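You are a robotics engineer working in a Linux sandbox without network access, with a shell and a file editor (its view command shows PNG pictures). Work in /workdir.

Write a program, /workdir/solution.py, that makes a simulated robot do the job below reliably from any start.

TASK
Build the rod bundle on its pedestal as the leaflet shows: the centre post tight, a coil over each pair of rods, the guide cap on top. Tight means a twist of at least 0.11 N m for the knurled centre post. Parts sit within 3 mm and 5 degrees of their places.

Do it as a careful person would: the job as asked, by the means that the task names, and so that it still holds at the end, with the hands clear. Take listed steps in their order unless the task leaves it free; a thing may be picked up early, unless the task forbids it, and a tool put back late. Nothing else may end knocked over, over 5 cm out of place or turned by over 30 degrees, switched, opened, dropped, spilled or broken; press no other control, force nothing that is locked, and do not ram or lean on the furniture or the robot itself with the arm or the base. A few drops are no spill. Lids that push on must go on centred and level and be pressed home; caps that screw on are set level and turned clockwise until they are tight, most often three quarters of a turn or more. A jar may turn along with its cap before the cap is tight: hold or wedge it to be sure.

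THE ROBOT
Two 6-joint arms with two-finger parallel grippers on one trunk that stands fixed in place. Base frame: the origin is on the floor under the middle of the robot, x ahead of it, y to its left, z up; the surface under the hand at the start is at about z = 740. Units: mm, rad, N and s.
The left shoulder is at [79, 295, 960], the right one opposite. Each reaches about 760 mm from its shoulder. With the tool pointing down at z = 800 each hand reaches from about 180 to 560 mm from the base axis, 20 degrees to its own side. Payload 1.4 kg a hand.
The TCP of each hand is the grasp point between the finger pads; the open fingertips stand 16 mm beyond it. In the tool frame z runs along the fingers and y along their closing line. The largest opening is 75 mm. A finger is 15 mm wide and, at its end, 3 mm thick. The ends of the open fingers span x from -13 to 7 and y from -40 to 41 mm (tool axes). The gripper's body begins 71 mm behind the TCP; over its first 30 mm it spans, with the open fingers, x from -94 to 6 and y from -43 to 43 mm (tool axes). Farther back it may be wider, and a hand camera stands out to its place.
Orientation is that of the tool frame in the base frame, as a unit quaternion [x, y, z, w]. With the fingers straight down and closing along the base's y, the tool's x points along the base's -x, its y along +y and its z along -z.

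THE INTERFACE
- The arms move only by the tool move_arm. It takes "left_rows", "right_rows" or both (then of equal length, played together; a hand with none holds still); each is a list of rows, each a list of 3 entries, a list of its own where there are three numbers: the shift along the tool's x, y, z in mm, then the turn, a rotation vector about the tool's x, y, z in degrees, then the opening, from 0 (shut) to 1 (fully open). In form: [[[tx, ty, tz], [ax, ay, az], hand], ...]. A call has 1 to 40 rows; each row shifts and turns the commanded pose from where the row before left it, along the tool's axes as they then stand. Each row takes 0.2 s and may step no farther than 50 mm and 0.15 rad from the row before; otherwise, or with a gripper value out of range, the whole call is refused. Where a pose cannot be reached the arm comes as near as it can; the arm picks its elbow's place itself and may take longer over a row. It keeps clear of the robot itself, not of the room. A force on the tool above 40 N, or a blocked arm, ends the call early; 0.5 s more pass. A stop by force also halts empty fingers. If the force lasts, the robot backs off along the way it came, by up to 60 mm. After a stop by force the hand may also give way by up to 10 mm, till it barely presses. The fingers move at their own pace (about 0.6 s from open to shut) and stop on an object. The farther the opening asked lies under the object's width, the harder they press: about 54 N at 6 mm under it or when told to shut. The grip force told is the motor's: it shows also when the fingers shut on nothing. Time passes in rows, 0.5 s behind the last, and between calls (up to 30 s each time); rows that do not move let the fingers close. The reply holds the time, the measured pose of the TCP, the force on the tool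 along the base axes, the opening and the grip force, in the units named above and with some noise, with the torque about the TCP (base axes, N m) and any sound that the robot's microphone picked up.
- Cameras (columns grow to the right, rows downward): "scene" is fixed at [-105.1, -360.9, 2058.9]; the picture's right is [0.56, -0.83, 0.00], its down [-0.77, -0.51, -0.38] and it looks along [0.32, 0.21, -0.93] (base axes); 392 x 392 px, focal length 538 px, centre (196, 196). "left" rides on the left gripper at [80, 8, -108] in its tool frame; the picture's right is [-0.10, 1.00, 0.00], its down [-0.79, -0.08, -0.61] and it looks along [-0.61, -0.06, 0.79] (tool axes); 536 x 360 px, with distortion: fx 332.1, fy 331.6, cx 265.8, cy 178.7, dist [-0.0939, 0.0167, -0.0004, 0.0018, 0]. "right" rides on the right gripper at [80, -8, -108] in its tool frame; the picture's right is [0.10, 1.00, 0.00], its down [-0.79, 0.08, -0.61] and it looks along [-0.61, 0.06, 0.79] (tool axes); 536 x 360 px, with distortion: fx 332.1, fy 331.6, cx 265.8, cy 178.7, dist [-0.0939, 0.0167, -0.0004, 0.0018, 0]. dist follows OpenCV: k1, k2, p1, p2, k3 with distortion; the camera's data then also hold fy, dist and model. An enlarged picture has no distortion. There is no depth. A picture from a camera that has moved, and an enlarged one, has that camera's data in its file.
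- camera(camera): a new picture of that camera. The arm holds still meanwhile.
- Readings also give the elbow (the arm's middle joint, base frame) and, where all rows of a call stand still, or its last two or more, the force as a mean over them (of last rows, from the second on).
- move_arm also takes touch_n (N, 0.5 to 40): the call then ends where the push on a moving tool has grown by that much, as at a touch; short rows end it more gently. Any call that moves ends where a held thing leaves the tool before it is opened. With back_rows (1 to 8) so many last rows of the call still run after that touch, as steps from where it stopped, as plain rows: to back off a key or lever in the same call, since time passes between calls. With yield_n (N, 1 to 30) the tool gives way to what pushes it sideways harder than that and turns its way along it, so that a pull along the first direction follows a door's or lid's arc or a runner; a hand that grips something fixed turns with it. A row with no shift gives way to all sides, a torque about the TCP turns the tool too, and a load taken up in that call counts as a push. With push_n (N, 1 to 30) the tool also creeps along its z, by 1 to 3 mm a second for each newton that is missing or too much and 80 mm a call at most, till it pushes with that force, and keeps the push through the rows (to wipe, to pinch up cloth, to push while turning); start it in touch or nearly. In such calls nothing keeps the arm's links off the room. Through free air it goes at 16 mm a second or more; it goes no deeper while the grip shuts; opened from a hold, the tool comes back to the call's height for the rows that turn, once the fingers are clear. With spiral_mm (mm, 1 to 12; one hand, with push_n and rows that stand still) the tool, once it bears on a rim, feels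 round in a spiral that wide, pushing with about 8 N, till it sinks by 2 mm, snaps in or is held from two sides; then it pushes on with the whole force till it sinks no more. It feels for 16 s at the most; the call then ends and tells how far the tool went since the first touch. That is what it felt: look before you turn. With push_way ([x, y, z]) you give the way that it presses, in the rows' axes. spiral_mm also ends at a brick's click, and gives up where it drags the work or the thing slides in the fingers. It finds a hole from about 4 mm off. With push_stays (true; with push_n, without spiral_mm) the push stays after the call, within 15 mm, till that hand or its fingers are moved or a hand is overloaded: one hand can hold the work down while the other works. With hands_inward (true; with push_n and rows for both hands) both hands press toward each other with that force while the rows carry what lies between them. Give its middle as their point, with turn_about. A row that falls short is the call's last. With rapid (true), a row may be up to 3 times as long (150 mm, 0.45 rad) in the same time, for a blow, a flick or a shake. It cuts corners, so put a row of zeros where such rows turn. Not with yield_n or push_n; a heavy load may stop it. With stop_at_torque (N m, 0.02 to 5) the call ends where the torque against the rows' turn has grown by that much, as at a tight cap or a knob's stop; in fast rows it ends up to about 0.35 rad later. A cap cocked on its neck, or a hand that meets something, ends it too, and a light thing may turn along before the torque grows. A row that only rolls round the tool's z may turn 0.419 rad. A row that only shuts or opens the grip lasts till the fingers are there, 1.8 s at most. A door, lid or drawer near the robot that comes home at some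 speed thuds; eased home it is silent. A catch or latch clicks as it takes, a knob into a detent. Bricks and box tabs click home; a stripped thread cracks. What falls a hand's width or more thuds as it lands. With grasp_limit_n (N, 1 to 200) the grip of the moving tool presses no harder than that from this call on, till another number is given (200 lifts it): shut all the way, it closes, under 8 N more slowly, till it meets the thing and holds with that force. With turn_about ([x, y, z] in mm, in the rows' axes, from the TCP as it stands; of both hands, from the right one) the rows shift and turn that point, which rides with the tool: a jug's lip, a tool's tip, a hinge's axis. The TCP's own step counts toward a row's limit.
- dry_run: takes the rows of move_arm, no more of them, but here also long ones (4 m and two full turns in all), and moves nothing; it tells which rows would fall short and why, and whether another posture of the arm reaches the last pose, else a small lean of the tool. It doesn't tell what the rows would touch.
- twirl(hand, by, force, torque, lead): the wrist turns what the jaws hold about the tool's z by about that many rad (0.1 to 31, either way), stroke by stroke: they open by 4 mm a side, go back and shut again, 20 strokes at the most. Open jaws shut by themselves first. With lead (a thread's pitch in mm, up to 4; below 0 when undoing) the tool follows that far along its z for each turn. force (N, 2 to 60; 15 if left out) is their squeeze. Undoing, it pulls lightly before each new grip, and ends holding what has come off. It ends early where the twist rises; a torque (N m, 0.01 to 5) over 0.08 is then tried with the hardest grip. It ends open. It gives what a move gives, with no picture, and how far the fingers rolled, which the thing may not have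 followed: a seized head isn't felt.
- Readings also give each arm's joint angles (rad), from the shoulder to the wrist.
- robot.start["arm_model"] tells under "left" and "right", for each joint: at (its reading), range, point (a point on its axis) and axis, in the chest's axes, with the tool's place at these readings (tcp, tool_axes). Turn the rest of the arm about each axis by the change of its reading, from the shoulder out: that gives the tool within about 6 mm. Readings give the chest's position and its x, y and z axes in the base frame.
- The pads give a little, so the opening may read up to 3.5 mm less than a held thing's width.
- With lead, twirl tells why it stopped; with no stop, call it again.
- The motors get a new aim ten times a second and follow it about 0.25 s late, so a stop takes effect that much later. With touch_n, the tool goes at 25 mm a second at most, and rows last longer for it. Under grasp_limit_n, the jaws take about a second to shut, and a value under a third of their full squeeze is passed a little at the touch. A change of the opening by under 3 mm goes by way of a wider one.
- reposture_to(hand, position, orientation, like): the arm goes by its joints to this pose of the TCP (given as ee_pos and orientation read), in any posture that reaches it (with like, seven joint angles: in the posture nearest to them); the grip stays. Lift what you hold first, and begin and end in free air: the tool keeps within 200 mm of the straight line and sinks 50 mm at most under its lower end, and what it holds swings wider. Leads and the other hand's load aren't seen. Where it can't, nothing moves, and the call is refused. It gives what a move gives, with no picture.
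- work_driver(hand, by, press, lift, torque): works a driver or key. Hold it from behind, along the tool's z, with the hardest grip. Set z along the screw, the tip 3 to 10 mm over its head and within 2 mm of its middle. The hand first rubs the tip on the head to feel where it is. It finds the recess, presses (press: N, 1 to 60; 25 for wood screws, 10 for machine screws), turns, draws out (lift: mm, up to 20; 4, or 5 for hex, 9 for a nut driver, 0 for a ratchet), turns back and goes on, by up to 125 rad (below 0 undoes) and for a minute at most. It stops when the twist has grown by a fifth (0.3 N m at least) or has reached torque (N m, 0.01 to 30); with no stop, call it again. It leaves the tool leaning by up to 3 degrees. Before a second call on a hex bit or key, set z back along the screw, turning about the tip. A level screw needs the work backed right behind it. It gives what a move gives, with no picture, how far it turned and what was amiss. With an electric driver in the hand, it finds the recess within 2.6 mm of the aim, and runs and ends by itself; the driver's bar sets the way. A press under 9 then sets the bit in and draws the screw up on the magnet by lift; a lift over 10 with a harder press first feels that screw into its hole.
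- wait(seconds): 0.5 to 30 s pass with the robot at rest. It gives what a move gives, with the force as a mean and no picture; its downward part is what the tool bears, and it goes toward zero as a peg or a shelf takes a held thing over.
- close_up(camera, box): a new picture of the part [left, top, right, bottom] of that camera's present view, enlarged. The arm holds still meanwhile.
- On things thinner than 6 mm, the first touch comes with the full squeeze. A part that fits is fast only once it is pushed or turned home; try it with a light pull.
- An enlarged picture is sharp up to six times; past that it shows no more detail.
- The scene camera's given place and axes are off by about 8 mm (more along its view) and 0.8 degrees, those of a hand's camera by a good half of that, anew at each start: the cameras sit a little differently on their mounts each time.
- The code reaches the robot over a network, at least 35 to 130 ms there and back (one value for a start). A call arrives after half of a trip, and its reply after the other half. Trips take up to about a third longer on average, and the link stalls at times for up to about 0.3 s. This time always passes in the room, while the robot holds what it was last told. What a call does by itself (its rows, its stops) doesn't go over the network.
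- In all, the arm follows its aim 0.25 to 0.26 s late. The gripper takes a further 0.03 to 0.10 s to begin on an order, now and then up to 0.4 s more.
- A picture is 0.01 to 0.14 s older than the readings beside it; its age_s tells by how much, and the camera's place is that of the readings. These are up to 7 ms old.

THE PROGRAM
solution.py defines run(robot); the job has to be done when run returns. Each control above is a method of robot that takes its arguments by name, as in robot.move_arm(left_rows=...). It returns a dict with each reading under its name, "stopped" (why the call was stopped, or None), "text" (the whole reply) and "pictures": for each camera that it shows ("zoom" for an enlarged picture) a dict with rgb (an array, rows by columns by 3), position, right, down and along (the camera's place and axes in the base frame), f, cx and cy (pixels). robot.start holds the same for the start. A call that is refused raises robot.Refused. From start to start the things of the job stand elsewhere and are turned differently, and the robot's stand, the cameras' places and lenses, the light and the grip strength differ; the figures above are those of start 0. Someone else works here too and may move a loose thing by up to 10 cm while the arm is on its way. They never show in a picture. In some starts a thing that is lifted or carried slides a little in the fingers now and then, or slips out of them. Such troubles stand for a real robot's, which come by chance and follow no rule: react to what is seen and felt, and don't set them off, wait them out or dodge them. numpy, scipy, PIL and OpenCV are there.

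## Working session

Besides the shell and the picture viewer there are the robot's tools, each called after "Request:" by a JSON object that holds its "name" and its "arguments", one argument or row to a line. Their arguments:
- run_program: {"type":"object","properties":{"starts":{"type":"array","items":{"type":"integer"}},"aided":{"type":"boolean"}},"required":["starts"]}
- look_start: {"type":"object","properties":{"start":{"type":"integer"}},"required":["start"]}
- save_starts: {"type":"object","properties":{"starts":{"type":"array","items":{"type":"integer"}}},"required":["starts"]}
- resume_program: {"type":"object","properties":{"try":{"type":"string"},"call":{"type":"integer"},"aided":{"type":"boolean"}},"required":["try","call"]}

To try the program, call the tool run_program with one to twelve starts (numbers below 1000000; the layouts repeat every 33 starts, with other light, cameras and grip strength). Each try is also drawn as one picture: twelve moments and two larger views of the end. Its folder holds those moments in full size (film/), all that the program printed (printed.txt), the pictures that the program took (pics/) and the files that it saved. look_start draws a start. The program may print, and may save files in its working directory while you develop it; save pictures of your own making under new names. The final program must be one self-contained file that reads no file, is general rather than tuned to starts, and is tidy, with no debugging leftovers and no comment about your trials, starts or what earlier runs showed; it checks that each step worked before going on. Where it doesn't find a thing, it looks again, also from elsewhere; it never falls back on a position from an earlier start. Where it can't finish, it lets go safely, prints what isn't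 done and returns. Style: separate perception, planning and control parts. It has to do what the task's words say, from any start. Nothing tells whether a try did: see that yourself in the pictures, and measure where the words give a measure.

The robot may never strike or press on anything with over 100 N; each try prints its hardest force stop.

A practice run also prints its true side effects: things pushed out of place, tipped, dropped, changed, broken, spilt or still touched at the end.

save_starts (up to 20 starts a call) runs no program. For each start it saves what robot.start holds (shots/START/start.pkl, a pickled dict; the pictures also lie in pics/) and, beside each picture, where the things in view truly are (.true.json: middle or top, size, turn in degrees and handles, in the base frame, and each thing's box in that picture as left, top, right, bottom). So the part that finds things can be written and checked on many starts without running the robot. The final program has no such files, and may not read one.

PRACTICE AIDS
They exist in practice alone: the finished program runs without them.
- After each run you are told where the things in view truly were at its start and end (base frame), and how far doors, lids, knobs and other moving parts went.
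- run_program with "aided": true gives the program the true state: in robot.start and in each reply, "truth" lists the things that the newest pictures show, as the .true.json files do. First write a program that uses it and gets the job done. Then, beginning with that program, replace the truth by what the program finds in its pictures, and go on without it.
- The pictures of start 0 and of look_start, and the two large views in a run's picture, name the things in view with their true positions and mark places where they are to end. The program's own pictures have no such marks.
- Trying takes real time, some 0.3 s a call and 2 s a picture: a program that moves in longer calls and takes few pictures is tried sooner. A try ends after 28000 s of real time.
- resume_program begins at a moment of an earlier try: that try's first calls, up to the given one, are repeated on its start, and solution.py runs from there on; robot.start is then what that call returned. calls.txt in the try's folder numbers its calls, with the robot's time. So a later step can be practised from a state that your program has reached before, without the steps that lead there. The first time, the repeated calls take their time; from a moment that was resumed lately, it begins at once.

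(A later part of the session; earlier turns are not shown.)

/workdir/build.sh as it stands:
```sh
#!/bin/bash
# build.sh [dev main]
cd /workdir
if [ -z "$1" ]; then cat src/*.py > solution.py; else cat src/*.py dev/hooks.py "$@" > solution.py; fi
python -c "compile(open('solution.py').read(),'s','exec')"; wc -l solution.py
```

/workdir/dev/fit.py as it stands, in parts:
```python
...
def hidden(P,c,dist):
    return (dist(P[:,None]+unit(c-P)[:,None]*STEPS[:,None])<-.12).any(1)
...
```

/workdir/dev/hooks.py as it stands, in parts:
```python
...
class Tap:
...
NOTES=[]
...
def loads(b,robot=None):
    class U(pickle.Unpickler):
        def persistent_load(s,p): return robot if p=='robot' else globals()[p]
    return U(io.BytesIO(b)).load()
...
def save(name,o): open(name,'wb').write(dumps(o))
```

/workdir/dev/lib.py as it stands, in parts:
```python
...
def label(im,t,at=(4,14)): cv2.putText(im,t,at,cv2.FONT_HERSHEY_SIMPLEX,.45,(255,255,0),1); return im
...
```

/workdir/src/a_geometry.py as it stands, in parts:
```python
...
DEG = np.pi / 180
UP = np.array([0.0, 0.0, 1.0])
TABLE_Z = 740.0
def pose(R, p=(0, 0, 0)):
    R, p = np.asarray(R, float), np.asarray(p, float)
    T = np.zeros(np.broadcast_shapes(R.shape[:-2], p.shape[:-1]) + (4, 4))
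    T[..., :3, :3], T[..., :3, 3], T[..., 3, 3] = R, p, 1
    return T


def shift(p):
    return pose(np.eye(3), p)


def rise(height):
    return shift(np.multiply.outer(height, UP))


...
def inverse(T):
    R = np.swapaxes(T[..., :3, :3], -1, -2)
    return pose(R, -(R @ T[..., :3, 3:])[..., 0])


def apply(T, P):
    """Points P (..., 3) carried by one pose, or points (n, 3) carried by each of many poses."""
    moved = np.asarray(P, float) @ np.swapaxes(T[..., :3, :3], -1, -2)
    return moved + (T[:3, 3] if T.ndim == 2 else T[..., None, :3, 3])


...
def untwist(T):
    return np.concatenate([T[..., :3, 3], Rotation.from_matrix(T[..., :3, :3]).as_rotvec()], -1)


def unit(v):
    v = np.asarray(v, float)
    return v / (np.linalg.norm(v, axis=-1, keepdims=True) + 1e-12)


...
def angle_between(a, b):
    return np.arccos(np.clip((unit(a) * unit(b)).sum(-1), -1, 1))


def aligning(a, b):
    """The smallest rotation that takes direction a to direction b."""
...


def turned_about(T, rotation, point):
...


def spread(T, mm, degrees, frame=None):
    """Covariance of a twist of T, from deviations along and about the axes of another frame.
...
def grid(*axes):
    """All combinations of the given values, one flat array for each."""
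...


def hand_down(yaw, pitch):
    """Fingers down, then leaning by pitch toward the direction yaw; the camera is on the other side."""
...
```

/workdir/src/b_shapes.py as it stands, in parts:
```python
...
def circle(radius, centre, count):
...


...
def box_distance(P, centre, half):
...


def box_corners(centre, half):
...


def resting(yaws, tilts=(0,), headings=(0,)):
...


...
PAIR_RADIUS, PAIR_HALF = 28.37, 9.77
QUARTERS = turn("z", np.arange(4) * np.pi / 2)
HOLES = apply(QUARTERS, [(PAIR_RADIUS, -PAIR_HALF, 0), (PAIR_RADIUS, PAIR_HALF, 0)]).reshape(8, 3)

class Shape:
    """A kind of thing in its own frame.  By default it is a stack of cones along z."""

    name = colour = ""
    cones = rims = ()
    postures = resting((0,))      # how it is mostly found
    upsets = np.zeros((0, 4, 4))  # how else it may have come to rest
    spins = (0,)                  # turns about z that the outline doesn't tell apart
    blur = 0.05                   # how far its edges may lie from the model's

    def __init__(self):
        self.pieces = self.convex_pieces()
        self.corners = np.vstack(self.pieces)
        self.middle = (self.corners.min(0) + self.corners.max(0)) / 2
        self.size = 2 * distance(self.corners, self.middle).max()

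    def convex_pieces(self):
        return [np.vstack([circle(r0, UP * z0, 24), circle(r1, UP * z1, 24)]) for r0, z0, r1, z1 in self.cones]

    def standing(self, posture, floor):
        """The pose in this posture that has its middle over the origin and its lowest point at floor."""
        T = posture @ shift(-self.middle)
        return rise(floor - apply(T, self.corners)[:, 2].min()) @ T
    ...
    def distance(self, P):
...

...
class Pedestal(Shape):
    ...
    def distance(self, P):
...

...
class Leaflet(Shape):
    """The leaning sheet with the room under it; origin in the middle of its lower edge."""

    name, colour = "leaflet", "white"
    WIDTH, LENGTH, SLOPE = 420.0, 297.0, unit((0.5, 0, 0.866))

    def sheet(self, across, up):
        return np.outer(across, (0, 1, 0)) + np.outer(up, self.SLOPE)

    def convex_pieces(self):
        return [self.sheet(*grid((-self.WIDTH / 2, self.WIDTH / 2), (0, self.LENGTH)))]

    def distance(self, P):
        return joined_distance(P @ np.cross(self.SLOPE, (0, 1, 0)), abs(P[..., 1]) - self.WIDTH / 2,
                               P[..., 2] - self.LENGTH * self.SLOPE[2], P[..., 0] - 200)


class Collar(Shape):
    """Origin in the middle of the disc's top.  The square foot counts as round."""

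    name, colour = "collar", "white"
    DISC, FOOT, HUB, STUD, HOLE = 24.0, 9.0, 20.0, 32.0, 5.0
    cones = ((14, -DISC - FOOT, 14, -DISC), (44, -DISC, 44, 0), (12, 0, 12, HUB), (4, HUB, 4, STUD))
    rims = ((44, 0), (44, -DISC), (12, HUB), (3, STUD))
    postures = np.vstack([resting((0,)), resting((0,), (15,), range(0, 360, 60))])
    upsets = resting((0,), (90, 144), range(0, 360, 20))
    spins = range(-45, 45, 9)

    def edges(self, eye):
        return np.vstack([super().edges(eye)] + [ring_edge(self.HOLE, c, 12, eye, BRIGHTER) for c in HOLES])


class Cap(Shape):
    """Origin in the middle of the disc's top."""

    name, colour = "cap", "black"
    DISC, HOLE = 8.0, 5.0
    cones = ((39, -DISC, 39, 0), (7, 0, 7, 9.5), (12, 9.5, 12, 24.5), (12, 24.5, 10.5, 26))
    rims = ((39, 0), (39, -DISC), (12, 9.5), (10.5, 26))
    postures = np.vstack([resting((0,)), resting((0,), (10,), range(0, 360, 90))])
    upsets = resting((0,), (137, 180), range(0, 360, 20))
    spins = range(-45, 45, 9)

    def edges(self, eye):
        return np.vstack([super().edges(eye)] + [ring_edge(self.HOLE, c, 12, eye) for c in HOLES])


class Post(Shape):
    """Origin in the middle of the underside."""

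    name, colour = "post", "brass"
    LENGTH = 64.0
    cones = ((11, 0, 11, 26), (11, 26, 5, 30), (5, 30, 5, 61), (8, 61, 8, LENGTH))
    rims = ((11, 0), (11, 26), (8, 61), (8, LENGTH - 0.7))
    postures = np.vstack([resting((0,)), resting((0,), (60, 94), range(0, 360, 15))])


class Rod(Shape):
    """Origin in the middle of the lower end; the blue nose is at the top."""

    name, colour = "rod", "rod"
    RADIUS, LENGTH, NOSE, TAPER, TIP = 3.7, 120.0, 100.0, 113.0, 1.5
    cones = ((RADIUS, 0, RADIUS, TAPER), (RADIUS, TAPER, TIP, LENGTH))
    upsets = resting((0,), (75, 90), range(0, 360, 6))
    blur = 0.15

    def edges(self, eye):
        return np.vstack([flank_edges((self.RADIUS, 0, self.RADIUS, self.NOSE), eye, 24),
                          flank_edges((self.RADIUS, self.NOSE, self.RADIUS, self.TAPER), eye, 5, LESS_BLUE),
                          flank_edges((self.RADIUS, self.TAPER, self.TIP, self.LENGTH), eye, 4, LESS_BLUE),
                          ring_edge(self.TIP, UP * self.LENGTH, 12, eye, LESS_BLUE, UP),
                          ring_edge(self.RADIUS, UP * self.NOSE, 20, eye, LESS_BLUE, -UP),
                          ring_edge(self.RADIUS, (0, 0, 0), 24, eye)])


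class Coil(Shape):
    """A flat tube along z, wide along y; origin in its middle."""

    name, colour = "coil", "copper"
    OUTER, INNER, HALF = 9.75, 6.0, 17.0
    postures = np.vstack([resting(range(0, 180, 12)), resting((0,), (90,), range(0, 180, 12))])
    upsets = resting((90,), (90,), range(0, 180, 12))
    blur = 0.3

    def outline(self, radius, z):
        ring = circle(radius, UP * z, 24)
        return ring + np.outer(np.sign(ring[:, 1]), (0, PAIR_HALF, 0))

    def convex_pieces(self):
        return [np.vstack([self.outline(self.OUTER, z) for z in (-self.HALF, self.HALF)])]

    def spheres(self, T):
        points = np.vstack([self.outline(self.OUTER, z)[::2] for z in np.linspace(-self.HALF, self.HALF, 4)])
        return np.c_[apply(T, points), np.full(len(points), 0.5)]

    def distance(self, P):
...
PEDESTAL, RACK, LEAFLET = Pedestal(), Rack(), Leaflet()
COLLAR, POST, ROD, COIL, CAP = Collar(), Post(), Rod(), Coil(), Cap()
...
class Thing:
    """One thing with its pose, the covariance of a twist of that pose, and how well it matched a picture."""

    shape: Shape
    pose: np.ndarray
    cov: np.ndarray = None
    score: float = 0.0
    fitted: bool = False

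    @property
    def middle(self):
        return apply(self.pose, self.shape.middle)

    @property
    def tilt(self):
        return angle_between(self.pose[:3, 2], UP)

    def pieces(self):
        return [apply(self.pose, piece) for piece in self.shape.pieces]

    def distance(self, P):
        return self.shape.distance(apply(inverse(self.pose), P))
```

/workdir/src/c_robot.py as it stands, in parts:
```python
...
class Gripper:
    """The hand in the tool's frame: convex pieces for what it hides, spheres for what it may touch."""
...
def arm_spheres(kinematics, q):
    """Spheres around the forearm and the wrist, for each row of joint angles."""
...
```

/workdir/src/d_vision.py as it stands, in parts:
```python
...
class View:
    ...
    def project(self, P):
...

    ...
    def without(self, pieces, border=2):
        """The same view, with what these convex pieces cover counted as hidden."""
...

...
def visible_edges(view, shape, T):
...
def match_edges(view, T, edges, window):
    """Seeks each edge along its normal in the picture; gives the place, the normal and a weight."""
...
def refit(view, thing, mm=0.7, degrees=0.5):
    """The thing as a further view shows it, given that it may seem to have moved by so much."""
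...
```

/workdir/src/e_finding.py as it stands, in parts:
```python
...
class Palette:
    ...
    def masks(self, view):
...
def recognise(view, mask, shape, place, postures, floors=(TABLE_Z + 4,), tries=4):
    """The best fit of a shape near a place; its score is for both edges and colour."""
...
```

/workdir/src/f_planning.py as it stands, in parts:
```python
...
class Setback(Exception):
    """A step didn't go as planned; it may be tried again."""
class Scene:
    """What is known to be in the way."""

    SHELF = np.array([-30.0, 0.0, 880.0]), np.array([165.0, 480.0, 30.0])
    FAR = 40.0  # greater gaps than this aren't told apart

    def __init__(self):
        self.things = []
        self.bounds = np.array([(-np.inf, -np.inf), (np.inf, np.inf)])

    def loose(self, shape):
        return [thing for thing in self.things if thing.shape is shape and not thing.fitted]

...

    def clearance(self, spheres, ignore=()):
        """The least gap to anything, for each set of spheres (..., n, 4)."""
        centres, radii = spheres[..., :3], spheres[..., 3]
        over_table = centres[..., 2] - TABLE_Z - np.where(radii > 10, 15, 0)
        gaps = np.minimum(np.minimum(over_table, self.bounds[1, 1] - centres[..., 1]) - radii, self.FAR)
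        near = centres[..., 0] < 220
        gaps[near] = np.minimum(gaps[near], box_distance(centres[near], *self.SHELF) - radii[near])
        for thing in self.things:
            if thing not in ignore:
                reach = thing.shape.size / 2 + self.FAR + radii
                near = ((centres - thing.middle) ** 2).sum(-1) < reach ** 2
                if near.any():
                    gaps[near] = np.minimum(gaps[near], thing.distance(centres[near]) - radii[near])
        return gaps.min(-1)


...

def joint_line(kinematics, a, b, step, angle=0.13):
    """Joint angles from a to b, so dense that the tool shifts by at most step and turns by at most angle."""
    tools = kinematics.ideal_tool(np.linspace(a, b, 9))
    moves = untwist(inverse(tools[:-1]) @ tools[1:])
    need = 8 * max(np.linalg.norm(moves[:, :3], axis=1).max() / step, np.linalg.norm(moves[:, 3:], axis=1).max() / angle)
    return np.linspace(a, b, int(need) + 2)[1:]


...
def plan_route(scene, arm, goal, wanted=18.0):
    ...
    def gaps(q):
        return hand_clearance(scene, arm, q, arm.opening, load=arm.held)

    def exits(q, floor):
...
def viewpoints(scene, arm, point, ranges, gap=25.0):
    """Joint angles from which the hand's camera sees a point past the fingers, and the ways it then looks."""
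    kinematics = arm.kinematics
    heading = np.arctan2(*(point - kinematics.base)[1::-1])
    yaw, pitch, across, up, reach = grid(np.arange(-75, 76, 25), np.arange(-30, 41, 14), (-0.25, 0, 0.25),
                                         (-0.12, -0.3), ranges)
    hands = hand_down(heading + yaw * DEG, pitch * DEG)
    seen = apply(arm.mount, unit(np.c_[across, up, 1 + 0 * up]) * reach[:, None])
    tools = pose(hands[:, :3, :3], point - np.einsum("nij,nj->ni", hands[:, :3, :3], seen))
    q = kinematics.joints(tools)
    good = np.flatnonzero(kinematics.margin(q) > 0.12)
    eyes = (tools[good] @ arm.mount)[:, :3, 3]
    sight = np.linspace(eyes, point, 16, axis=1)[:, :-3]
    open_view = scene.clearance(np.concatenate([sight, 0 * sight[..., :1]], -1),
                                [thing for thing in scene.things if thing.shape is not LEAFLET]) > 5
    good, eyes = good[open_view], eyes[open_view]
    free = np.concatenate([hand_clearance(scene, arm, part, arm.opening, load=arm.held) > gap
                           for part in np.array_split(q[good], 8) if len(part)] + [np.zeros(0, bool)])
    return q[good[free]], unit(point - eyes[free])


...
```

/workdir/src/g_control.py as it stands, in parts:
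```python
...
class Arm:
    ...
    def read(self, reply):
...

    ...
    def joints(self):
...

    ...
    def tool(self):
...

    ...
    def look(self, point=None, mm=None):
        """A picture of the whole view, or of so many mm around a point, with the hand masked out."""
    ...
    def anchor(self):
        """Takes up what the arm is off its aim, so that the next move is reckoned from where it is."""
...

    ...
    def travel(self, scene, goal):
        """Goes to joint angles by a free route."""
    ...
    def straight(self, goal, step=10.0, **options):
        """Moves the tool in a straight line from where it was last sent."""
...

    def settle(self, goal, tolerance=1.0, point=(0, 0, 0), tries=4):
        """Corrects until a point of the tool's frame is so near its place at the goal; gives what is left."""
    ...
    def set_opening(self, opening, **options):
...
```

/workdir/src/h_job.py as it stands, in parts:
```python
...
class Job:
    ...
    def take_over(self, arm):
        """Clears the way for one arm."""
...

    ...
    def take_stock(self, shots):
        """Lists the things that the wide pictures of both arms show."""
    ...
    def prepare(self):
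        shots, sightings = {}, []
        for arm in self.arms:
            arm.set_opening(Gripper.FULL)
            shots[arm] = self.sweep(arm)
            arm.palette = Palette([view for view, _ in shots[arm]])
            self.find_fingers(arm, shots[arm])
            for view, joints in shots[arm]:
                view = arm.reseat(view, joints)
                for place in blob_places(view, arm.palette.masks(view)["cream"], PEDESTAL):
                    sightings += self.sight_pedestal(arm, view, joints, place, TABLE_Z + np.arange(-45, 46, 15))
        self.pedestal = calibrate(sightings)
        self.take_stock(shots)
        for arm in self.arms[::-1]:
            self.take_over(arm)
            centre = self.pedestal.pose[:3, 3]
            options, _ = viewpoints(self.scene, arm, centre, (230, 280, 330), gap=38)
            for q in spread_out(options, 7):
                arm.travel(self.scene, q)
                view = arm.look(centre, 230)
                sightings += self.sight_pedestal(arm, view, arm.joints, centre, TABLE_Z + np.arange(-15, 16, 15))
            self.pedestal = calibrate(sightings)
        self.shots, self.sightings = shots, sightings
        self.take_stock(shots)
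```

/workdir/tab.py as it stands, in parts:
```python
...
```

View /workdir/v/a.png

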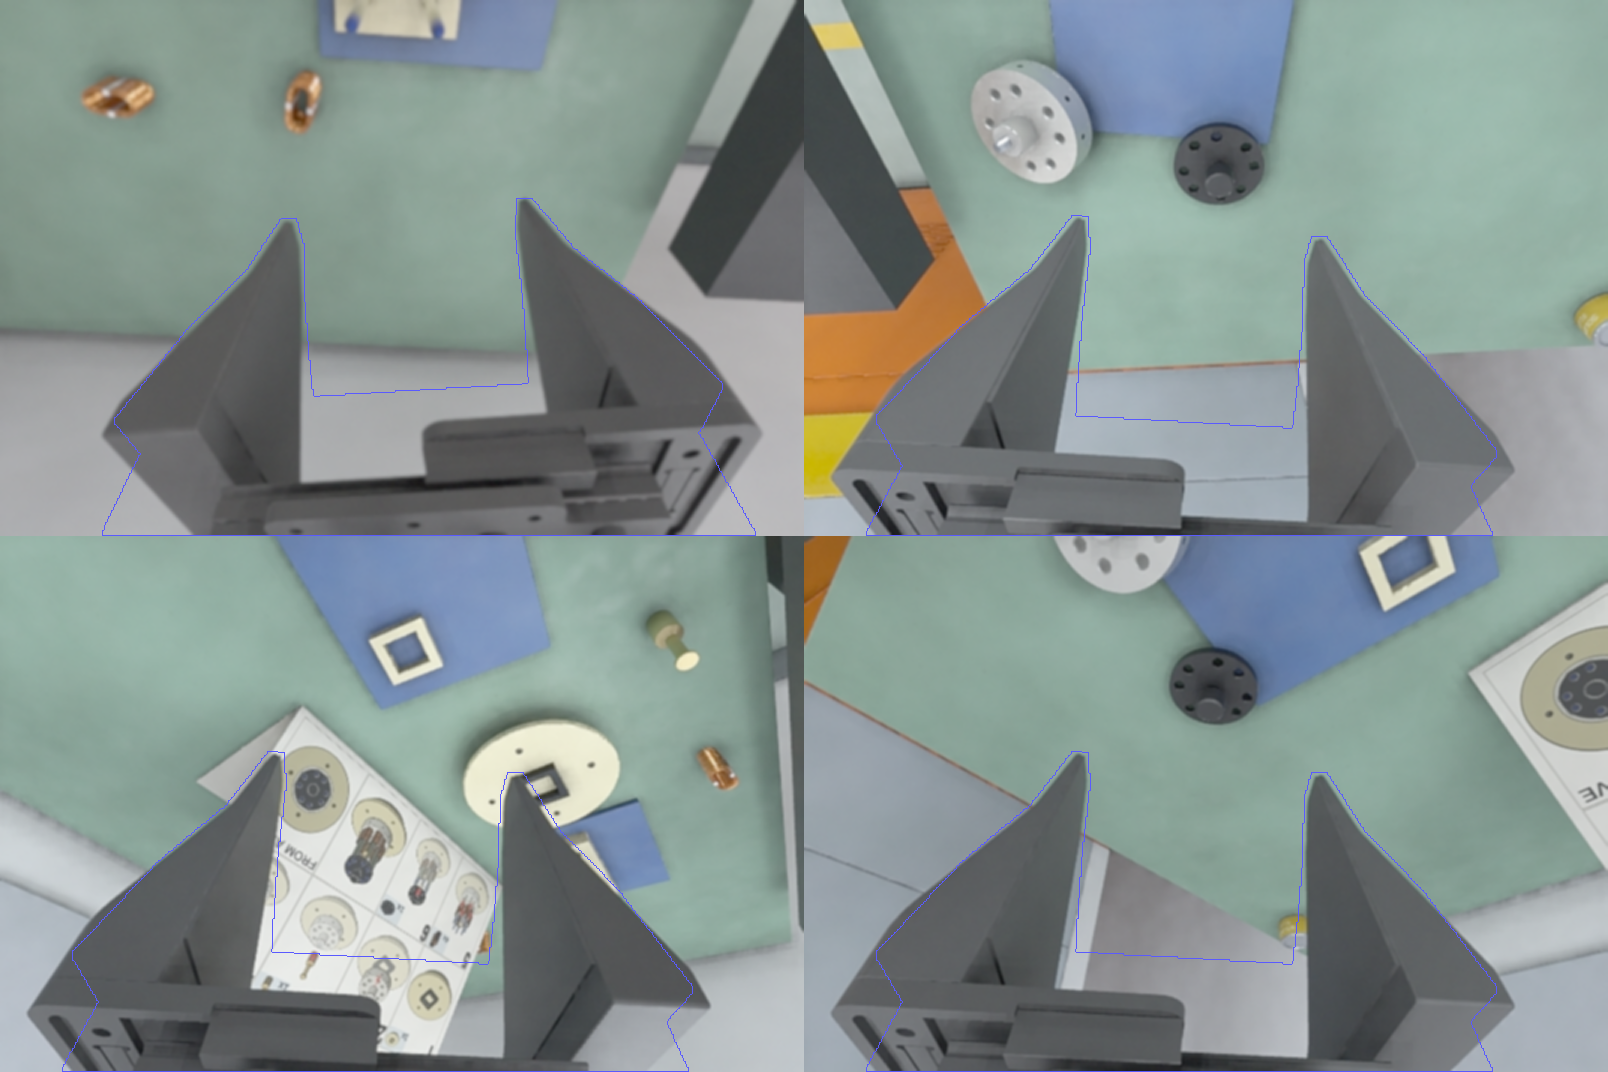

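```bash
cd /workdir && python - <<'E'
import re
p='src/b_shapes.py'; s=open(p).read()
s=s.replace('''    WIDTH, LENGTH, SLOPE = 420.0, 297.0, unit((0.5, 0, 0.866))
''','''    WIDTH, LENGTH, FOOT, SLOPE = 420.0, 308.0, 175.0, unit((0.5, 0, 0.866))
''')
s=s.replace('''        return [self.sheet(*grid((-self.WIDTH / 2, self.WIDTH / 2), (0, self.LENGTH)))]
''','''        sheet = self.sheet(*grid((-self.WIDTH / 2, self.WIDTH / 2), (0, self.LENGTH)))
        return [sheet, box_corners((self.FOOT / 2, 0, 2), np.array([self.FOOT / 2, self.WIDTH / 2, 2]))]
''')
s=s.replace('''class Shape:
    """A kind of thing in its own frame.  By default it is a stack of cones along z."""
''','''@dataclass(frozen=True)
class Grip:
    """A way to hold a thing: the pads at a height on its axis, the hand at any of these angles to it."""

    height: float
    width: float
    cost: float = 0.0
    spins: range = range(0, 360, 15)
    pitches: range = range(-30, 91, 10)
    depth: float = 8.0  # how far the fingertips reach past the axis

    def frames(self):
        """Poses of the tool in the thing's frame."""
        spin, pitch = grid(self.spins, self.pitches)
        return rise(self.height) @ hand_down(spin * DEG, pitch * DEG) @ shift((-1.0, 0, self.depth - 16))


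class Shape:
    """A kind of thing in its own frame.  By default it is a stack of cones along z."""
''')
s=s.replace('''    blur = 0.05                   # how far its edges may lie from the model's
''','''    blur = 0.05                   # how far its edges may lie from the model's
    grips = ()
    alike = resting((0,))         # turns that leave it the same
    entry = 0.0                   # how far above its seat it first meets what it goes into or onto
    drops = (0,)                  # how far it may be left to slide home by itself
    foot = np.zeros(3)            # the point that meets first
''')
s=s.replace('''    upsets = resting((0,), (90, 144), range(0, 360, 20))
    spins = range(-45, 45, 9)
''','''    upsets = resting((0,), (90, 144), range(0, 360, 20))
    spins = range(-45, 45, 9)
    grips, alike, entry, foot = (Grip(13, 24),), QUARTERS, FOOT, -UP * (DISC + FOOT)
''')
s=s.replace('''    upsets = resting((0,), (137, 180), range(0, 360, 20))
    spins = range(-45, 45, 9)
''','''    upsets = resting((0,), (137, 180), range(0, 360, 20))
    spins = range(-45, 45, 9)
    grips, alike, entry, foot = (Grip(16, 24),), QUARTERS, 16.0, -UP * DISC
''')
s=s.replace('''    postures = np.vstack([resting((0,)), resting((0,), (60, 94), range(0, 360, 15))])
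''','''    postures = np.vstack([resting((0,)), resting((0,), (60, 94), range(0, 360, 15))])
    grips, alike, entry = (Grip(17, 22), Grip(14, 22, 1, depth=5), Grip(45, 10, 3)), resting(range(0, 360, 15)), 12.0
''')
s=s.replace('''    upsets = resting((0,), (75, 90), range(0, 360, 6))
    blur = 0.15
''','''    upsets = resting((0,), (75, 90), range(0, 360, 6))
    blur = 0.15
    grips, alike, entry, drops = (Grip(100, 2 * RADIUS),), resting(range(0, 360, 15)), 22.0, (0, 8)
''')
s=s.replace('''    upsets = resting((90,), (90,), range(0, 180, 12))
    blur = 0.3
''','''    upsets = resting((90,), (90,), range(0, 180, 12))
    blur = 0.3
    grips = tuple(Grip(height, width, cost, spins, range(-180, 180, 10), depth)
                  for width, spins in ((39, range(0, 360, 180)), (19.5, range(90, 360, 180)))
                  for height, depth, cost in ((7, 8, 0), (0, 5, 1)))
    alike, entry, drops, foot = resting((0, 180), (0, 180)), 98.0, (0, 8, 16, 24, 32, 42), -UP * HALF
''')
open(p,'w').write(s)
p='src/f_planning.py'; s=open(p).read()
s=s.replace("SHELF = np.array([-30.0, 0.0, 880.0]), np.array([165.0, 480.0, 30.0])","SHELF = np.array([0.0, 0.0, 826.0]), np.array([165.0, 440.0, 36.0])  # the plate that the arms stand on")
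open(p,'w').write(s)
E
python tab.py | grep -A7 -E "^== (3|12|17|29) " | cut -c1-260
```

```text
== 3 L [350.7, 305.8, 971.6] R [273.2, -12.7, 970.8] cam [-310, -697, 2266] 538.5 (392, 392, 3) (360, 536, 3) 332.1
   rod collar [(315, -217, 780, 12, 0)] [88.0, 88.0, 65.0]
   rods 8 [(386, 312), (430, 198)] 810.0 -90.0 [8.0, 8.0, 120.0]
   opper coil [(410, 385, 750, -70, 90), (296, 483, 757, 168, 0), (363, 461, 757, -59, 0), (217, -63, 757, 149, 0)] [20.0, 39.0, 34.0]
   guide cap [(479, -259, 765, -85, 0)] [78.0, 78.0, 34.0]
   entre post [(215, 108, 772, -113, 0)] [22.0, 22.0, 64.0]
   rod board [(380, 255, 753, -90, 0)] [200.0, 170.0, 26.0]
== 4 L [313.4, 239.6, 1006.9] R [270.5, -43.8, 1003.7] cam [-33, -298, 2191] 538.5 (392, 392, 3) (360, 536, 3) 332.1
--
== 12 L [232.8, 490.2, 1018.9] R [266.7, -60.3, 971.2] cam [-15, 18, 2188] 538.5 (392, 392, 3) (360, 536, 3) 332.1
   rod collar [(321, -191, 775, 68, 17)] [88.0, 88.0, 65.0]
   rods 8 [(436, 262), (480, 148)] 810.0 -90.0 [8.0, 8.0, 120.0]
   opper coil [(529, 235, 762, 76, 16), (274, 217, 757, 155, 0), (347, 367, 757, -97, 0), (254, -62, 757, 57, 0)] [20.0, 39.0, 34.0]
   guide cap [(499, -340, 763, 47, 10)] [78.0, 78.0, 34.0]
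   entre post [(528, -125, 772, 124, 0)] [22.0, 22.0, 64.0]
   g pedestal [(430, -10, 761, -90, 0)] [164.0, 164.0, 42.0]
== 13 L [306.9, 131.6, 1009.7] R [317.4, -104.6, 971.3] cam [20, -16, 1476] 172.1 (392, 392, 3) (360, 536, 3) 332.1
--
== 17 L [263.5, 73.7, 1011.5] R [337.3, -204.2, 971.1] cam [23, -8, 1478] 180.9 (392, 392, 3) (360, 536, 3) 332.1
   rod collar [(538, -497, 772, 50, 0)] [88.0, 88.0, 65.0]
   rods 8 [(436, 162), (480, 48)] 810.0 -90.0 [8.0, 8.0, 120.0]
   opper coil [(299, -94, 757, 169, 0), (265, 107, 757, 17, 0), (642, 165, 757, -51, 0), (398, 329, 757, -7, 0)] [20.0, 39.0, 34.0]
   guide cap [(338, -299, 762, -82, 8)] [78.0, 78.0, 34.0]
   entre post [(565, -327, 764, 88, 64)] [22.0, 22.0, 64.0]
   g pedestal [(430, -110, 761, -90, 0)] [164.0, 164.0, 42.0]
== 18 L [357.5, 217.5, 970.3] R [264.8, -67.7, 971.4] cam [146, -109, 1734] 390.3 (392, 392, 3) (360, 536, 3) 332.1
--
== 29 L [327.7, 220.8, 1007.2] R [269.0, -49.8, 970.7] cam [79, -232, 1820] 325.8 (392, 392, 3) (360, 536, 3) 332.1
   rod collar [(266, -331, 776, -169, 18)] [88.0, 88.0, 65.0]
   rods 8 [(386, 262), (430, 148)] 810.0 -90.0 [8.0, 8.0, 120.0]
   opper coil [(623, 342, 757, -95, 0), (479, 337, 757, 169, 0), (481, 201, 762, 56, 24), (213, 80, 757, -163, 0)] [20.0, 39.0, 34.0]
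   guide cap [(412, -384, 762, 111, 8)] [78.0, 78.0, 34.0]
   entre post [(229, -114, 772, -81, 0)] [22.0, 22.0, 64.0]
   g pedestal [(380, -10, 761, -90, 0)] [164.0, 164.0, 42.0]
== 30 L [312.0, 116.4, 971.9] R [342.6, -194.2, 970.8] cam [69, -327, 1777] 341.9 (392, 392, 3) (360, 536, 3) 332.1
```

```bash
cd /workdir && python - <<'E'
p='src/f_planning.py'; s=open(p).read()
old=s[s.index('    def clearance(self, spheres, ignore=()):'):s.index('def joint_line')]
new='''    def gap_to_things(self, spheres, ignore=()):
        """The least gap to anything but the table, for each set of spheres (..., n, 4)."""
        centres, radii = spheres[..., :3], spheres[..., 3]
        gaps = np.minimum(self.bounds[1, 1] - centres[..., 1] - radii, self.FAR)
        near = centres[..., 0] < 250
        gaps[near] = np.minimum(gaps[near], box_distance(centres[near], *self.SHELF) - radii[near])
        squares = (centres ** 2).sum(-1)
        for thing in self.things:
            if thing not in ignore:
                middle, reach = thing.middle, thing.shape.size / 2 + self.FAR + radii
                near = squares - 2 * centres @ middle + middle @ middle < reach ** 2
                if near.any():
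                    gaps[near] = np.minimum(gaps[near], thing.distance(centres[near]) - radii[near])
        return gaps.min(-1)

    def clearance(self, spheres, ignore=()):
        return np.minimum(self.gap_to_things(spheres, ignore), gap_to_table(spheres))

    def unhidden(self, view, target, more=()):
        """The view, with the things that may stand in front of a target counted as hidden."""
        reach, height = distance(view.eye, target.middle), target.middle[2]
        return view.without([piece for thing in [*self.things, *more] if thing is not target
                             for piece in thing.pieces()
                             if distance(view.eye, piece).min() < reach and piece[:, 2].max() > height + 1
                             and apply(inverse(view.camera), piece)[:, 2].min() > 20])


def gap_to_table(spheres):
    """The big spheres also keep over the flat things that lie on the table."""
    radii = spheres[..., 3]
    return (spheres[..., 2] - TABLE_Z - radii - np.where(radii > 10, 15, 0)).min(-1)


def carried(T, spheres):
    """Spheres (n, 4) at each of the poses T."""
    centres = apply(T, spheres[:, :3])
    return np.concatenate([centres, np.broadcast_to(spheres[:, 3:], centres.shape[:-1] + (1,))], -1)


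def hand_spheres(arm, q, opening, load=None):
    """Spheres for the hand, the forearm and a load (a thing in the tool's frame) at joint angles q."""
    spheres = arm.gripper.spheres(opening)
    if load is not None:
        spheres = np.vstack([spheres, load.shape.spheres(load.pose)])
    return np.concatenate([carried(arm.kinematics.tool(q), spheres), arm_spheres(arm.kinematics, q)], -2)


def hand_clearance(scene, arm, q):
    return scene.clearance(hand_spheres(arm, q, max(arm.opening, arm.width), arm.held))


'''
s=s.replace(old,new)
s=s.replace("        return hand_clearance(scene, arm, q, arm.opening, load=arm.held)\n","        return hand_clearance(scene, arm, q)\n")
s=s.replace("""    free = np.concatenate([hand_clearance(scene, arm, part, arm.opening, load=arm.held) > gap
                           for part in np.array_split(q[good], 8) if len(part)] + [np.zeros(0, bool)])
""","""    free = np.concatenate([hand_clearance(scene, arm, part) > gap for part in np.array_split(q[good], 8)])
""")
s+='''

LIFT = 45.0    # the hand comes down on a part from this height, and lifts it as far
HOVER = 14.0   # the gap under a part when it is lined up with its seat
RELEASE = 6.0  # how much wider than a part the fingers open to let it go


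def working_costs(scene, arm, tools, heights, opening, part=None):
    """What it costs to work at each tool pose and straight above it; infinite without reach or room."""
    _, first, same = np.unique(np.rint(tools[:, :3] * (300, 300, 300, 3)).reshape(-1, 12) + 0.0, axis=0,
                               return_index=True, return_inverse=True)
    tools, costs = tools[first], np.full(len(first), np.inf)
    q = arm.kinematics.joints(rise(heights)[:, None] @ tools)
    margin = arm.kinematics.margin(q).min(0)
    good = np.flatnonzero((margin > 0.07) & (tools[:, 2, 2] < 0.1))
    spheres = hand_spheres(arm, q[:, good], opening)
    room, tight = scene.gap_to_things(spheres, [part]).min(0), gap_to_table(spheres).min(0)
    if part is not None:
        tight = np.minimum(tight, (part.distance(spheres[..., :3]) - spheres[..., 3]).min((0, 2)))
    lean = angle_between(tools[good, :3, 2], -UP)
    cost = (0.22 / margin[good]) ** 2 + 10 / np.maximum(room, 0.1) + 2 / np.maximum(tight, 0.1) + (lean / 0.8) ** 2
    costs[good] = np.where((room > 1.2) & (tight > 0.8), cost, np.inf)
    return costs[same.ravel()]


def seating_costs(scene, arm, shape, frames, width, seat):
    """Costs for each way to hold a part, each like turn of its seat, and each drop."""
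    tools = (seat @ shape.alike @ frames[:, None]).reshape(-1, 4, 4)
    costs = [working_costs(scene, arm, tools, np.linspace(drop, shape.entry + HOVER + 8, 4), width + RELEASE)
             + drop / 8 for drop in shape.drops]
    foot = apply(inverse(frames @ arm.mount), [shape.foot])[:, 0]
    unseen = np.clip(-foot[:, 1] / foot[:, 2] - 0.3, 0, 0.4) * 10
    return np.stack(costs, -1).reshape(len(frames), len(shape.alike), -1) + unseen[:, None, None]


@dataclass
class Grasp:
    cost: float
    arm: "Arm"
    frame: np.ndarray  # of the tool, in the part's frame
    width: float
    opening: float


def plan_grasp(scene, arms, part, seat):
    """The best way to take a part such that the same hand can bring it to its seat, or None."""
    grasps = []
    for arm in arms:
        for grip in part.shape.grips:
            frames = grip.frames()
            openings = np.minimum(grip.width + np.array([24, 16, 10]), Gripper.FULL)
            taking = np.array([working_costs(scene, arm, part.pose @ frames, np.array([0, 12, 27, LIFT]), opening, part)
                               + 12 / (opening - grip.width) for opening in openings])
            usable = np.flatnonzero(np.isfinite(taking.min(0)))
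            if len(usable):
                seating = seating_costs(scene, arm, part.shape, frames[usable], grip.width, seat).min((1, 2))
                costs = taking.min(0)[usable] + seating + grip.cost
                best = usable[np.argmin(costs)]
                grasps.append(Grasp(costs.min(), arm, frames[best], grip.width, openings[np.argmin(taking[:, best])]))
    return min((grasp for grasp in grasps if np.isfinite(grasp.cost)), key=lambda grasp: grasp.cost, default=None)


def plan_seating(scene, arm, seat):
    """The like turn of a seat, and the drop, that suit the part as the hand holds it."""
    shape = arm.held.shape
    costs = seating_costs(scene, arm, shape, inverse(arm.held.pose)[None], arm.width, seat)[0]
    if not np.isfinite(costs.min()):
        raise Setback(f"the {shape.name} can't be fitted as it is held")
    alike, drop = np.unravel_index(np.argmin(costs), costs.shape)
    return shape.alike[alike], shape.drops[drop]


def side_view(scene, arm, point, unlike):
    """Joint angles for a close look at a point, from another side than the given way of looking."""
    q, ways = viewpoints(scene, arm, point, (190, 240, 320))
    if not len(q):
        raise Setback("no place to look from")
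    eyes = (arm.kinematics.tool(q) @ arm.mount)[:, :3, 3]
    costs = (8 * np.maximum(0.7 - angle_between(ways, unlike), 0) + distance(eyes, point) / 80
             + 4 * abs(angle_between(ways, -UP) - 0.7) + 0.5 * distance(q, arm.joints))
    return q[np.argmin(costs)]
'''
open(p,'w').write(s)

p='src/h_job.py'; s=open(p).read()
s=s.replace("        self.shots, self.sightings = shots, sightings\n","")
s+='''
    # ---- taking a part
    def see(self, arm, view, thing, mm=1.5, degrees=1.0):
        """A known thing as a view shows it."""
        more = [arm.load] if arm.held else []
        return refit(self.scene.unhidden(view, thing, more), thing, mm, degrees)

    def inspect(self, arm, part, unlike):
        """Finds out from close by how a part lies."""
        subject = self.scene.loose(RACK)[0] if part.shape is ROD and part.tilt < 0.2 else part
        shape = subject.shape
        arm.travel(self.scene, side_view(self.scene, arm, subject.middle, unlike))
        view = arm.look(subject.middle, 60 + shape.size)
        if shape is RACK:
            view = self.scene.unhidden(view, subject)
            seen = recognise(view, arm.palette.masks(view)[shape.colour], shape, subject.middle, shape.postures, (TABLE_Z + 8,))
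        else:
            view = self.scene.unhidden(view, subject)
            seen = recognise(view, arm.palette.masks(view)[shape.colour], shape, subject.middle, shape.postures)
        note("inspect", view, seen)
        if seen is None or seen.score < 0.5:
            raise Setback(f"the {shape.name} isn't where it was")
        if shape is RACK:
            for rod in self.scene.loose(ROD):
                places = apply(seen.pose, RACK.PLACES - UP * RACK.DEPTH)
                rod.pose = shift(places[np.argmin(distance(places, rod.pose[:3, 3]))])
                rod.cov = spread(rod.pose, 0.5, (1.5, 1.5, 0.1))
        subject.pose, subject.cov, subject.score = seen.pose, seen.cov, seen.score
        subject.inspected = part.inspected = True
        for rod in self.scene.loose(ROD) if shape is RACK else ():
            rod.inspected = True

    def choose(self, shape, seat):
        """The loose part of this kind that is best taken next, and how."""
        parts = sorted(self.scene.loose(shape), key=lambda part: distance(part.middle, seat[:3, 3] * (0, 1, 1)))
        for part in parts:
            grasp = plan_grasp(self.scene, self.arms, part, seat)
            if grasp:
                return part, grasp
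        raise Setback(f"no {shape.name} can be taken")

    def fetch(self, shape, seat):
        """Takes a part of this kind into one of the hands; gives that arm."""
        part, grasp = self.choose(shape, seat)
        if not part.inspected:
            self.take_over(grasp.arm)
            eye = (rise(LIFT) @ part.pose @ grasp.frame @ grasp.arm.mount)[:3, 3]
            self.inspect(grasp.arm, part, part.middle - eye)
            grasp = plan_grasp(self.scene, self.arms, part, seat)
            if grasp is None:
                raise Setback(f"the {shape.name} can't be taken")
        arm = grasp.arm
        self.take_over(arm)
        note("grasp", grasp, part)
        arm.opening = grasp.opening
        arm.travel(self.scene, arm.kinematics.joints(rise(LIFT) @ part.pose @ grasp.frame))
        view = arm.look(part.middle, 30 + shape.size)
        seen = self.see(arm, view, part)
        note("pregrasp", self.scene.unhidden(view, part), seen)
        if seen.score < 0.5 or distance(seen.middle, part.middle) > 8:
            part.inspected = False
            raise Setback(f"the {shape.name} isn't where it was")
        part.pose, part.cov = seen.pose, seen.cov
        goal = part.pose @ grasp.frame
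        arm.anchor()
        arm.straight(rise(20.0) @ goal)
        arm.straight(goal, 6.0)
        miss = arm.settle(goal, 1.0, PAD, 2)
        arm.set_opening(0)
        note("closed", miss, arm.width, untwist(inverse(goal) @ arm.tool))
        self.scene.things.remove(part)
        arm.held = pinched(shape, inverse(arm.tool) @ part.pose, grasp.frame)
        arm.anchor()
        arm.straight(rise(LIFT) @ arm.tool)
        self.check_hold(arm, arm.look(arm.load.middle, 30 + shape.size))
        return arm

    def check_hold(self, arm, view):
        """Measures how the part sits in the hand."""
        load = arm.load
        seen = refit(self.scene.unhidden(view, load), load, 0.3, 0.3)
        note("held", self.scene.unhidden(view, load), seen, untwist(inverse(load.pose) @ seen.pose))
        arm.held = replace(seen, pose=inverse(arm.tool) @ seen.pose)

    # ---- fitting a part
    def line_up(self, arm, base, place):
        """The seat as the hand's camera sees it; the place is given in the frame of the base."""
        shape = arm.held.shape
        points = np.vstack([*arm.load.pieces(), base.pieces()[base.shape is COLLAR]])
        view = arm.look((points.min(0) + points.max(0)) / 2, 0.8 * distance(points.min(0), points.max(0)))
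        self.check_hold(arm, view)
        seen = self.see(arm, view, base, 1.5, (0.5, 0.5, 1.5))
        note("base", self.scene.unhidden(view, base, [arm.load]), seen, untwist(inverse(base.pose) @ seen.pose))
        return seen.pose @ place

    def insert(self, arm, base, place):
        shape = arm.held.shape
        alike, drop = plan_seating(self.scene, arm, base.pose @ place)
        place = place @ alike
        arm.travel(self.scene, arm.kinematics.joints(rise(shape.entry + HOVER) @ base.pose @ place @ inverse(arm.held.pose)))
        seat = self.line_up(arm, base, place)
        goal, foot = seat @ inverse(arm.held.pose), apply(arm.held.pose, shape.foot)
        arm.anchor()
        arm.straight(rise(shape.entry + 4) @ goal, 4.0)
        miss = arm.settle(rise(shape.entry + 3) @ goal, 0.6, foot)
        note("entry", miss, drop, apply(inverse(seat), apply(arm.tool, foot)) - shape.foot, arm.force)
        arm.straight(rise(shape.entry - 6) @ goal, 3.0)
        note("in", apply(inverse(seat), apply(arm.tool, foot)) - shape.foot, arm.force)
        arm.straight(rise(drop - 3.0) @ goal, 6.0)
        note("down", apply(inverse(seat), apply(arm.tool, foot)) - shape.foot, arm.force)
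        return seat, place

    def let_go(self, arm, base, place):
        shape = arm.held.shape
        arm.held = None
        arm.set_opening(arm.width + 2 + RELEASE)
        arm.anchor()
        arm.straight(rise(LIFT) @ arm.tool)
        part = Thing(shape, base.pose @ place, fitted=True)
        part.cov = spread(part.pose, 1.0, 2.0)
        self.scene.things.append(part)
        view = arm.look(base.middle, 200)
        seen, under = self.see(arm, view, part), self.see(arm, view, base)
        note("placed", self.scene.unhidden(view, part), seen, untwist(inverse(under.pose @ place) @ seen.pose))
        note("under", self.scene.unhidden(view, base), under)
        part.cov = spread(part.pose, 0.3, 0.3)
        return part
'''
open(p,'w').write(s)

p='src/b_shapes.py'; s=open(p).read()
s=s.replace('''    fitted: bool = False

''','''    fitted: bool = False     # it is in its place for good
    inspected: bool = False  # it has been seen from close by

''')
s=s.replace('''@dataclass(frozen=True)
class Grip:''','''PAD = np.array([1.0, 0.0, 8.0])  # the middle of the finger pads in the tool's frame


@dataclass(frozen=True)
class Grip:''').replace("shift((-1.0, 0, self.depth - 16))","shift((-PAD[0], 0, self.depth - 16))")
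open(p,'w').write(s)

p='src/e_finding.py'; s=open(p).read()
s=s.replace('''@dataclass
class Sighting:''','''def pinched(shape, T, frame):
    """A part that was at T in the tool's frame, once the pads have squared and centred it."""
    point = apply(frame, PAD)
    T = turned_about(T, aligning(T[:3, 2], T[:3, 2] * (1, 0, 1)), apply(T, point))
    T = shift(-apply(T, point) * (0, 1, 0)) @ T
    return Thing(shape, T, spread(T, (1.5, 0.5, 1.0), (1.0, 2.5, 2.5), shift(PAD)))


@dataclass
class Sighting:''')
open(p,'w').write(s)
E
cat >> dev/hooks.py <<'E'
def note(tag,*a):
    out=[]
    for x in a:
        if isinstance(x,View): NOTES.append((tag,ROBOT.n,x,next((y for y in a if isinstance(y,Thing)),None)))
        elif isinstance(x,Thing): out.append(f'{x.shape.name} {x.middle.round(1)} tilt {x.tilt/DEG:.1f} sc {x.score:.2f}')
        elif isinstance(x,Grasp):
            z=x.frame[:3,2]; out.append(f'{x.arm.side} cost {x.cost:.1f} w {x.width:.0f}/{x.opening:.0f} pitch {np.arctan2(np.hypot(z[0],z[1]),-z[2])/DEG*(1 if x.frame[2,0]<=0 else -1):.0f} h {apply(x.frame,PAD)[2]:.0f}')
        elif isinstance(x,np.ndarray) and x.shape==(6,): out.append(str(np.r_[x[:3],x[3:]/DEG].round(1)))
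        elif isinstance(x,np.ndarray): out.append(str(x.round(1)))
        elif isinstance(x,float): out.append(f'{x:.2f}')
        else: out.append(str(x))
    print(f'[{ROBOT.n} {ROBOT.t:.0f}s] {tag}:',' '.join(out))
def draw(v,th,sc=1.,gam=.7):
    im=cv2.resize((255*(np.clip(v.image,0,255)/255.)**gam).astype('uint8'),None,fx=sc,fy=sc,interpolation=cv2.INTER_CUBIC)
    cs,_=cv2.findContours(cv2.resize(v.hidden,None,fx=sc,fy=sc,interpolation=cv2.INTER_NEAREST),cv2.RETR_LIST,cv2.CHAIN_APPROX_NONE); cv2.drawContours(im,cs,-1,(90,90,255),1)
    E=visible_edges(v,th.shape,th.pose) if th else []
    if len(E)==0: return im
    q,n,w=match_edges(v,th.pose,E,3); p=v.project(apply(th.pose,E[:,:3])); e=((q-p)*n).sum(1)
    for p,e,w in zip(p,e,w): cv2.circle(im,tuple(int(x) for x in (p+.5)*sc),1,(0,255,0) if abs(e)<1.2 and w>.3 else (255,0,0),-1)
    return im
def finish(robot,t0):
    save('notes.pkl',NOTES)
    print('real',round(time.time()-t0),'sim',robot.t,'calls',robot.n)
def begin(robot,resume=None):
    global ROBOT
    ROBOT=robot=Tap(robot)
    if resume:
        robot.n,job=loads(open(resume,'rb').read(),robot)
        return robot,job
    return robot,Job(robot)
def checkpoint(job): save(f'job_{ROBOT.n}.pkl',(ROBOT.n,job)); print('checkpoint',ROBOT.n)
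E
cat > dev/m2.py <<'E'
exec(open('/workdir/dev/hooks.py').read()) if False else None
def run(robot):
    t0=time.time(); robot,job=begin(robot)
    try:
        job.prepare(); checkpoint(job)
        for t in job.scene.things:
            if t.shape is not ROD: note('stock',t)
        place=rise(PEDESTAL.SOCKET_HEIGHT+COLLAR.DISC)
        arm=job.fetch(COLLAR,job.pedestal.pose@place); checkpoint(job)
        seat,place=job.insert(arm,job.pedestal,place)
        job.collar=job.let_go(arm,job.pedestal,place); checkpoint(job)
    except Exception: traceback.print_exc(file=sys.stdout)
    finish(robot,t0)
E
sed -i 1d dev/m2.py; head -3 dev/hooks.py; cat > dev/show.py <<'E'
exec(open('/workdir/dev/lib.py').read())
N=loads(open(sys.argv[1]+'/notes.pkl','rb').read())
if len(sys.argv)>2:
    lo,hi=map(int,sys.argv[2].split('-')); N=[n for n in N if lo<=n[1]<=hi]
if len(sys.argv)>3: N=[n for n in N if n[0] in sys.argv[3].split(',')]
sheet([label(draw(v,th,1.),f'{n} {tag} {th.score if th else 0:.2f}') for tag,n,v,th in N[:12]],3)
E
grep -n hooks dev/lib.py; ./build.sh dev/m2.py
```

```text
# ---------------- development only
import pickle, time, traceback, sys, io, zlib, base64
43:exec(open('/workdir/dev/hooks.py').read())
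1653 solution.py
```

```bash
cd /workdir && python - <<'E'
s=open('dev/hooks.py').read()
s=s[:s.index('def draw(')]+s[s.index('def finish('):]
open('dev/hooks.py','w').write(s)
E
cat > dev/t8.py <<'E'
exec(open('dev/lib.py').read())
class R: n=0;t=0
ROBOT=R()
job=loads(open(sys.argv[1]+'/job.pkl','rb').read())
job.take_stock(job.shots)
sc=job.scene
C=job.pedestal.pose@rise(34.)
def go(shape,seat):
    t=time.time()
    try:
        part,g=job.choose(shape,seat); note(f'{time.time()-t:.1f}s',g,part)
        g.arm.held=Thing(shape,inverse(g.frame)); g.arm.width=g.width
        print('   drop',plan_seating(sc,g.arm,seat)[1]); g.arm.held=None
        sc.things.remove(part)
    except Setback as e: print(shape.name,e)
    sc.things.append(Thing(shape,seat,fitted=True))
go(COLLAR,C); go(POST,C@rise(20.))
for h in sorted(HOLES,key=lambda h:-apply(C,h)[0]): go(ROD,C@shift(h-UP*22))
for Q in sorted(QUARTERS,key=lambda Q:-(C@Q)[0,0]): go(COIL,C@Q@shift((PAIR_RADIUS,0,17)))
go(CAP,C@rise(92.))
E
python dev/t8.py runs/010_start29; python dev/t8.py runs/010_start17
```

```text
[0 0s] 0.3s: right cost 2.4 w 24/48 pitch -20 h 13 collar [ 272.5 -334.4  780.2] tilt 17.6 sc 0.93
   drop 0
[0 0s] 1.8s: right cost 2.8 w 22/46 pitch 0 h 17 post [ 235.3 -117.7  774.9] tilt 1.4 sc 0.98
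   drop 0
[0 0s] 0.6s: left cost 3.8 w 7/31 pitch -20 h 100 rod [393.5 149.4 809.3] tilt 0.5 sc 0.00
   drop 0
[0 0s] 0.6s: left cost 5.2 w 7/31 pitch 20 h 100 rod [393.6 187.4 809.4] tilt 0.5 sc 0.00
   drop 0
[0 0s] 0.6s: left cost 3.5 w 7/31 pitch -20 h 100 rod [393.7 225.4 809.5] tilt 0.5 sc 0.00
   drop 0
[0 0s] 0.6s: left cost 4.5 w 7/31 pitch 20 h 100 rod [437.5 149.3 809.7] tilt 0.5 sc 0.00
   drop 0
[0 0s] 0.5s: left cost 3.7 w 7/31 pitch -10 h 100 rod [393.8 263.4 809.6] tilt 0.5 sc 0.00
   drop 0
[0 0s] 0.6s: left cost 4.4 w 7/31 pitch -20 h 100 rod [437.6 187.3 809.8] tilt 0.5 sc 0.00
   drop 0
[0 0s] 0.6s: left cost 3.0 w 7/31 pitch -10 h 100 rod [437.7 225.3 809.9] tilt 0.5 sc 0.00
   drop 0
[0 0s] 0.5s: left cost 4.6 w 7/31 pitch 10 h 100 rod [437.8 263.3 810. ] tilt 0.5 sc 0.00
   drop 0
coil no coil can be taken
[0 0s] 0.6s: left cost 10.4 w 39/49 pitch 50 h 7 coil [487.9 202.2 762.6] tilt 10.9 sc 0.70
   drop 24
coil no coil can be taken
[0 0s] 0.6s: left cost 8.9 w 39/63 pitch 50 h 7 coil [485.6 338.8 760.6] tilt 2.4 sc 0.92
   drop 24
[0 0s] 0.3s: right cost 2.7 w 24/48 pitch 20 h 16 cap [ 417.3 -389.5  762. ] tilt 5.1 sc 0.92
   drop 0
[0 0s] 0.2s: right cost 2.5 w 24/48 pitch -10 h 13 collar [ 535.4 -494.1  776.7] tilt 2.0 sc 0.96
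   drop 0
[0 0s] 0.2s: right cost 6.9 w 22/46 pitch 80 h 17 post [ 562.  -325.3  768.1] tilt 59.1 sc 0.94
   drop 0
[0 0s] 0.5s: right cost 5.5 w 7/31 pitch -30 h 100 rod [437.4  63.1 814.7] tilt 4.8 sc 0.00
   drop 0
[0 0s] 0.5s: right cost 7.1 w 7/31 pitch 30 h 100 rod [436.1 101.  811.6] tilt 4.8 sc 0.00
   drop 0
[0 0s] 0.5s: right cost 7.1 w 7/31 pitch 40 h 100 rod [434.9 138.8 808.5] tilt 4.8 sc 0.00
   drop 0
[0 0s] 0.5s: left cost 5.7 w 7/31 pitch 30 h 100 rod [481.3  64.5 813.8] tilt 4.8 sc 0.00
   drop 0
[0 0s] 0.4s: left cost 7.3 w 7/31 pitch 40 h 100 rod [433.7 176.7 805.5] tilt 4.8 sc 0.00
   drop 0
[0 0s] 0.5s: left cost 4.9 w 7/31 pitch -20 h 100 rod [480.1 102.3 810.7] tilt 4.8 sc 0.00
   drop 0
[0 0s] 0.4s: left cost 4.1 w 7/31 pitch -30 h 100 rod [478.9 140.2 807.6] tilt 4.8 sc 0.00
   drop 0
[0 0s] 0.4s: left cost 6.6 w 7/31 pitch -30 h 100 rod [477.7 178.  804.5] tilt 4.8 sc 0.00
   drop 8
[0 0s] 0.5s: right cost 11.5 w 39/63 pitch 10 h 7 coil [294.5 -97.5 758.8] tilt 1.7 sc 0.99
   drop 42
[0 0s] 0.4s: right cost 7.3 w 39/63 pitch -10 h 7 coil [259.3 103.2 759.7] tilt 2.4 sc 0.97
   drop 0
[0 0s] 0.2s: left cost 9.2 w 39/63 pitch 50 h 7 coil [391.3 332.6 759.4] tilt 1.6 sc 0.95
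   drop 24
[0 0s] 0.2s: left cost 11.4 w 39/63 pitch 40 h 7 coil [630.8 168.1 760.8] tilt 2.7 sc 0.85
   drop 42
[0 0s] 0.3s: right cost 2.9 w 24/48 pitch 20 h 16 cap [ 334.8 -298.2  766. ] tilt 8.1 sc 0.92
   drop 0
```

```bash
cd /workdir && ./build.sh dev/m2.py
```

```text
1645 solution.py
```

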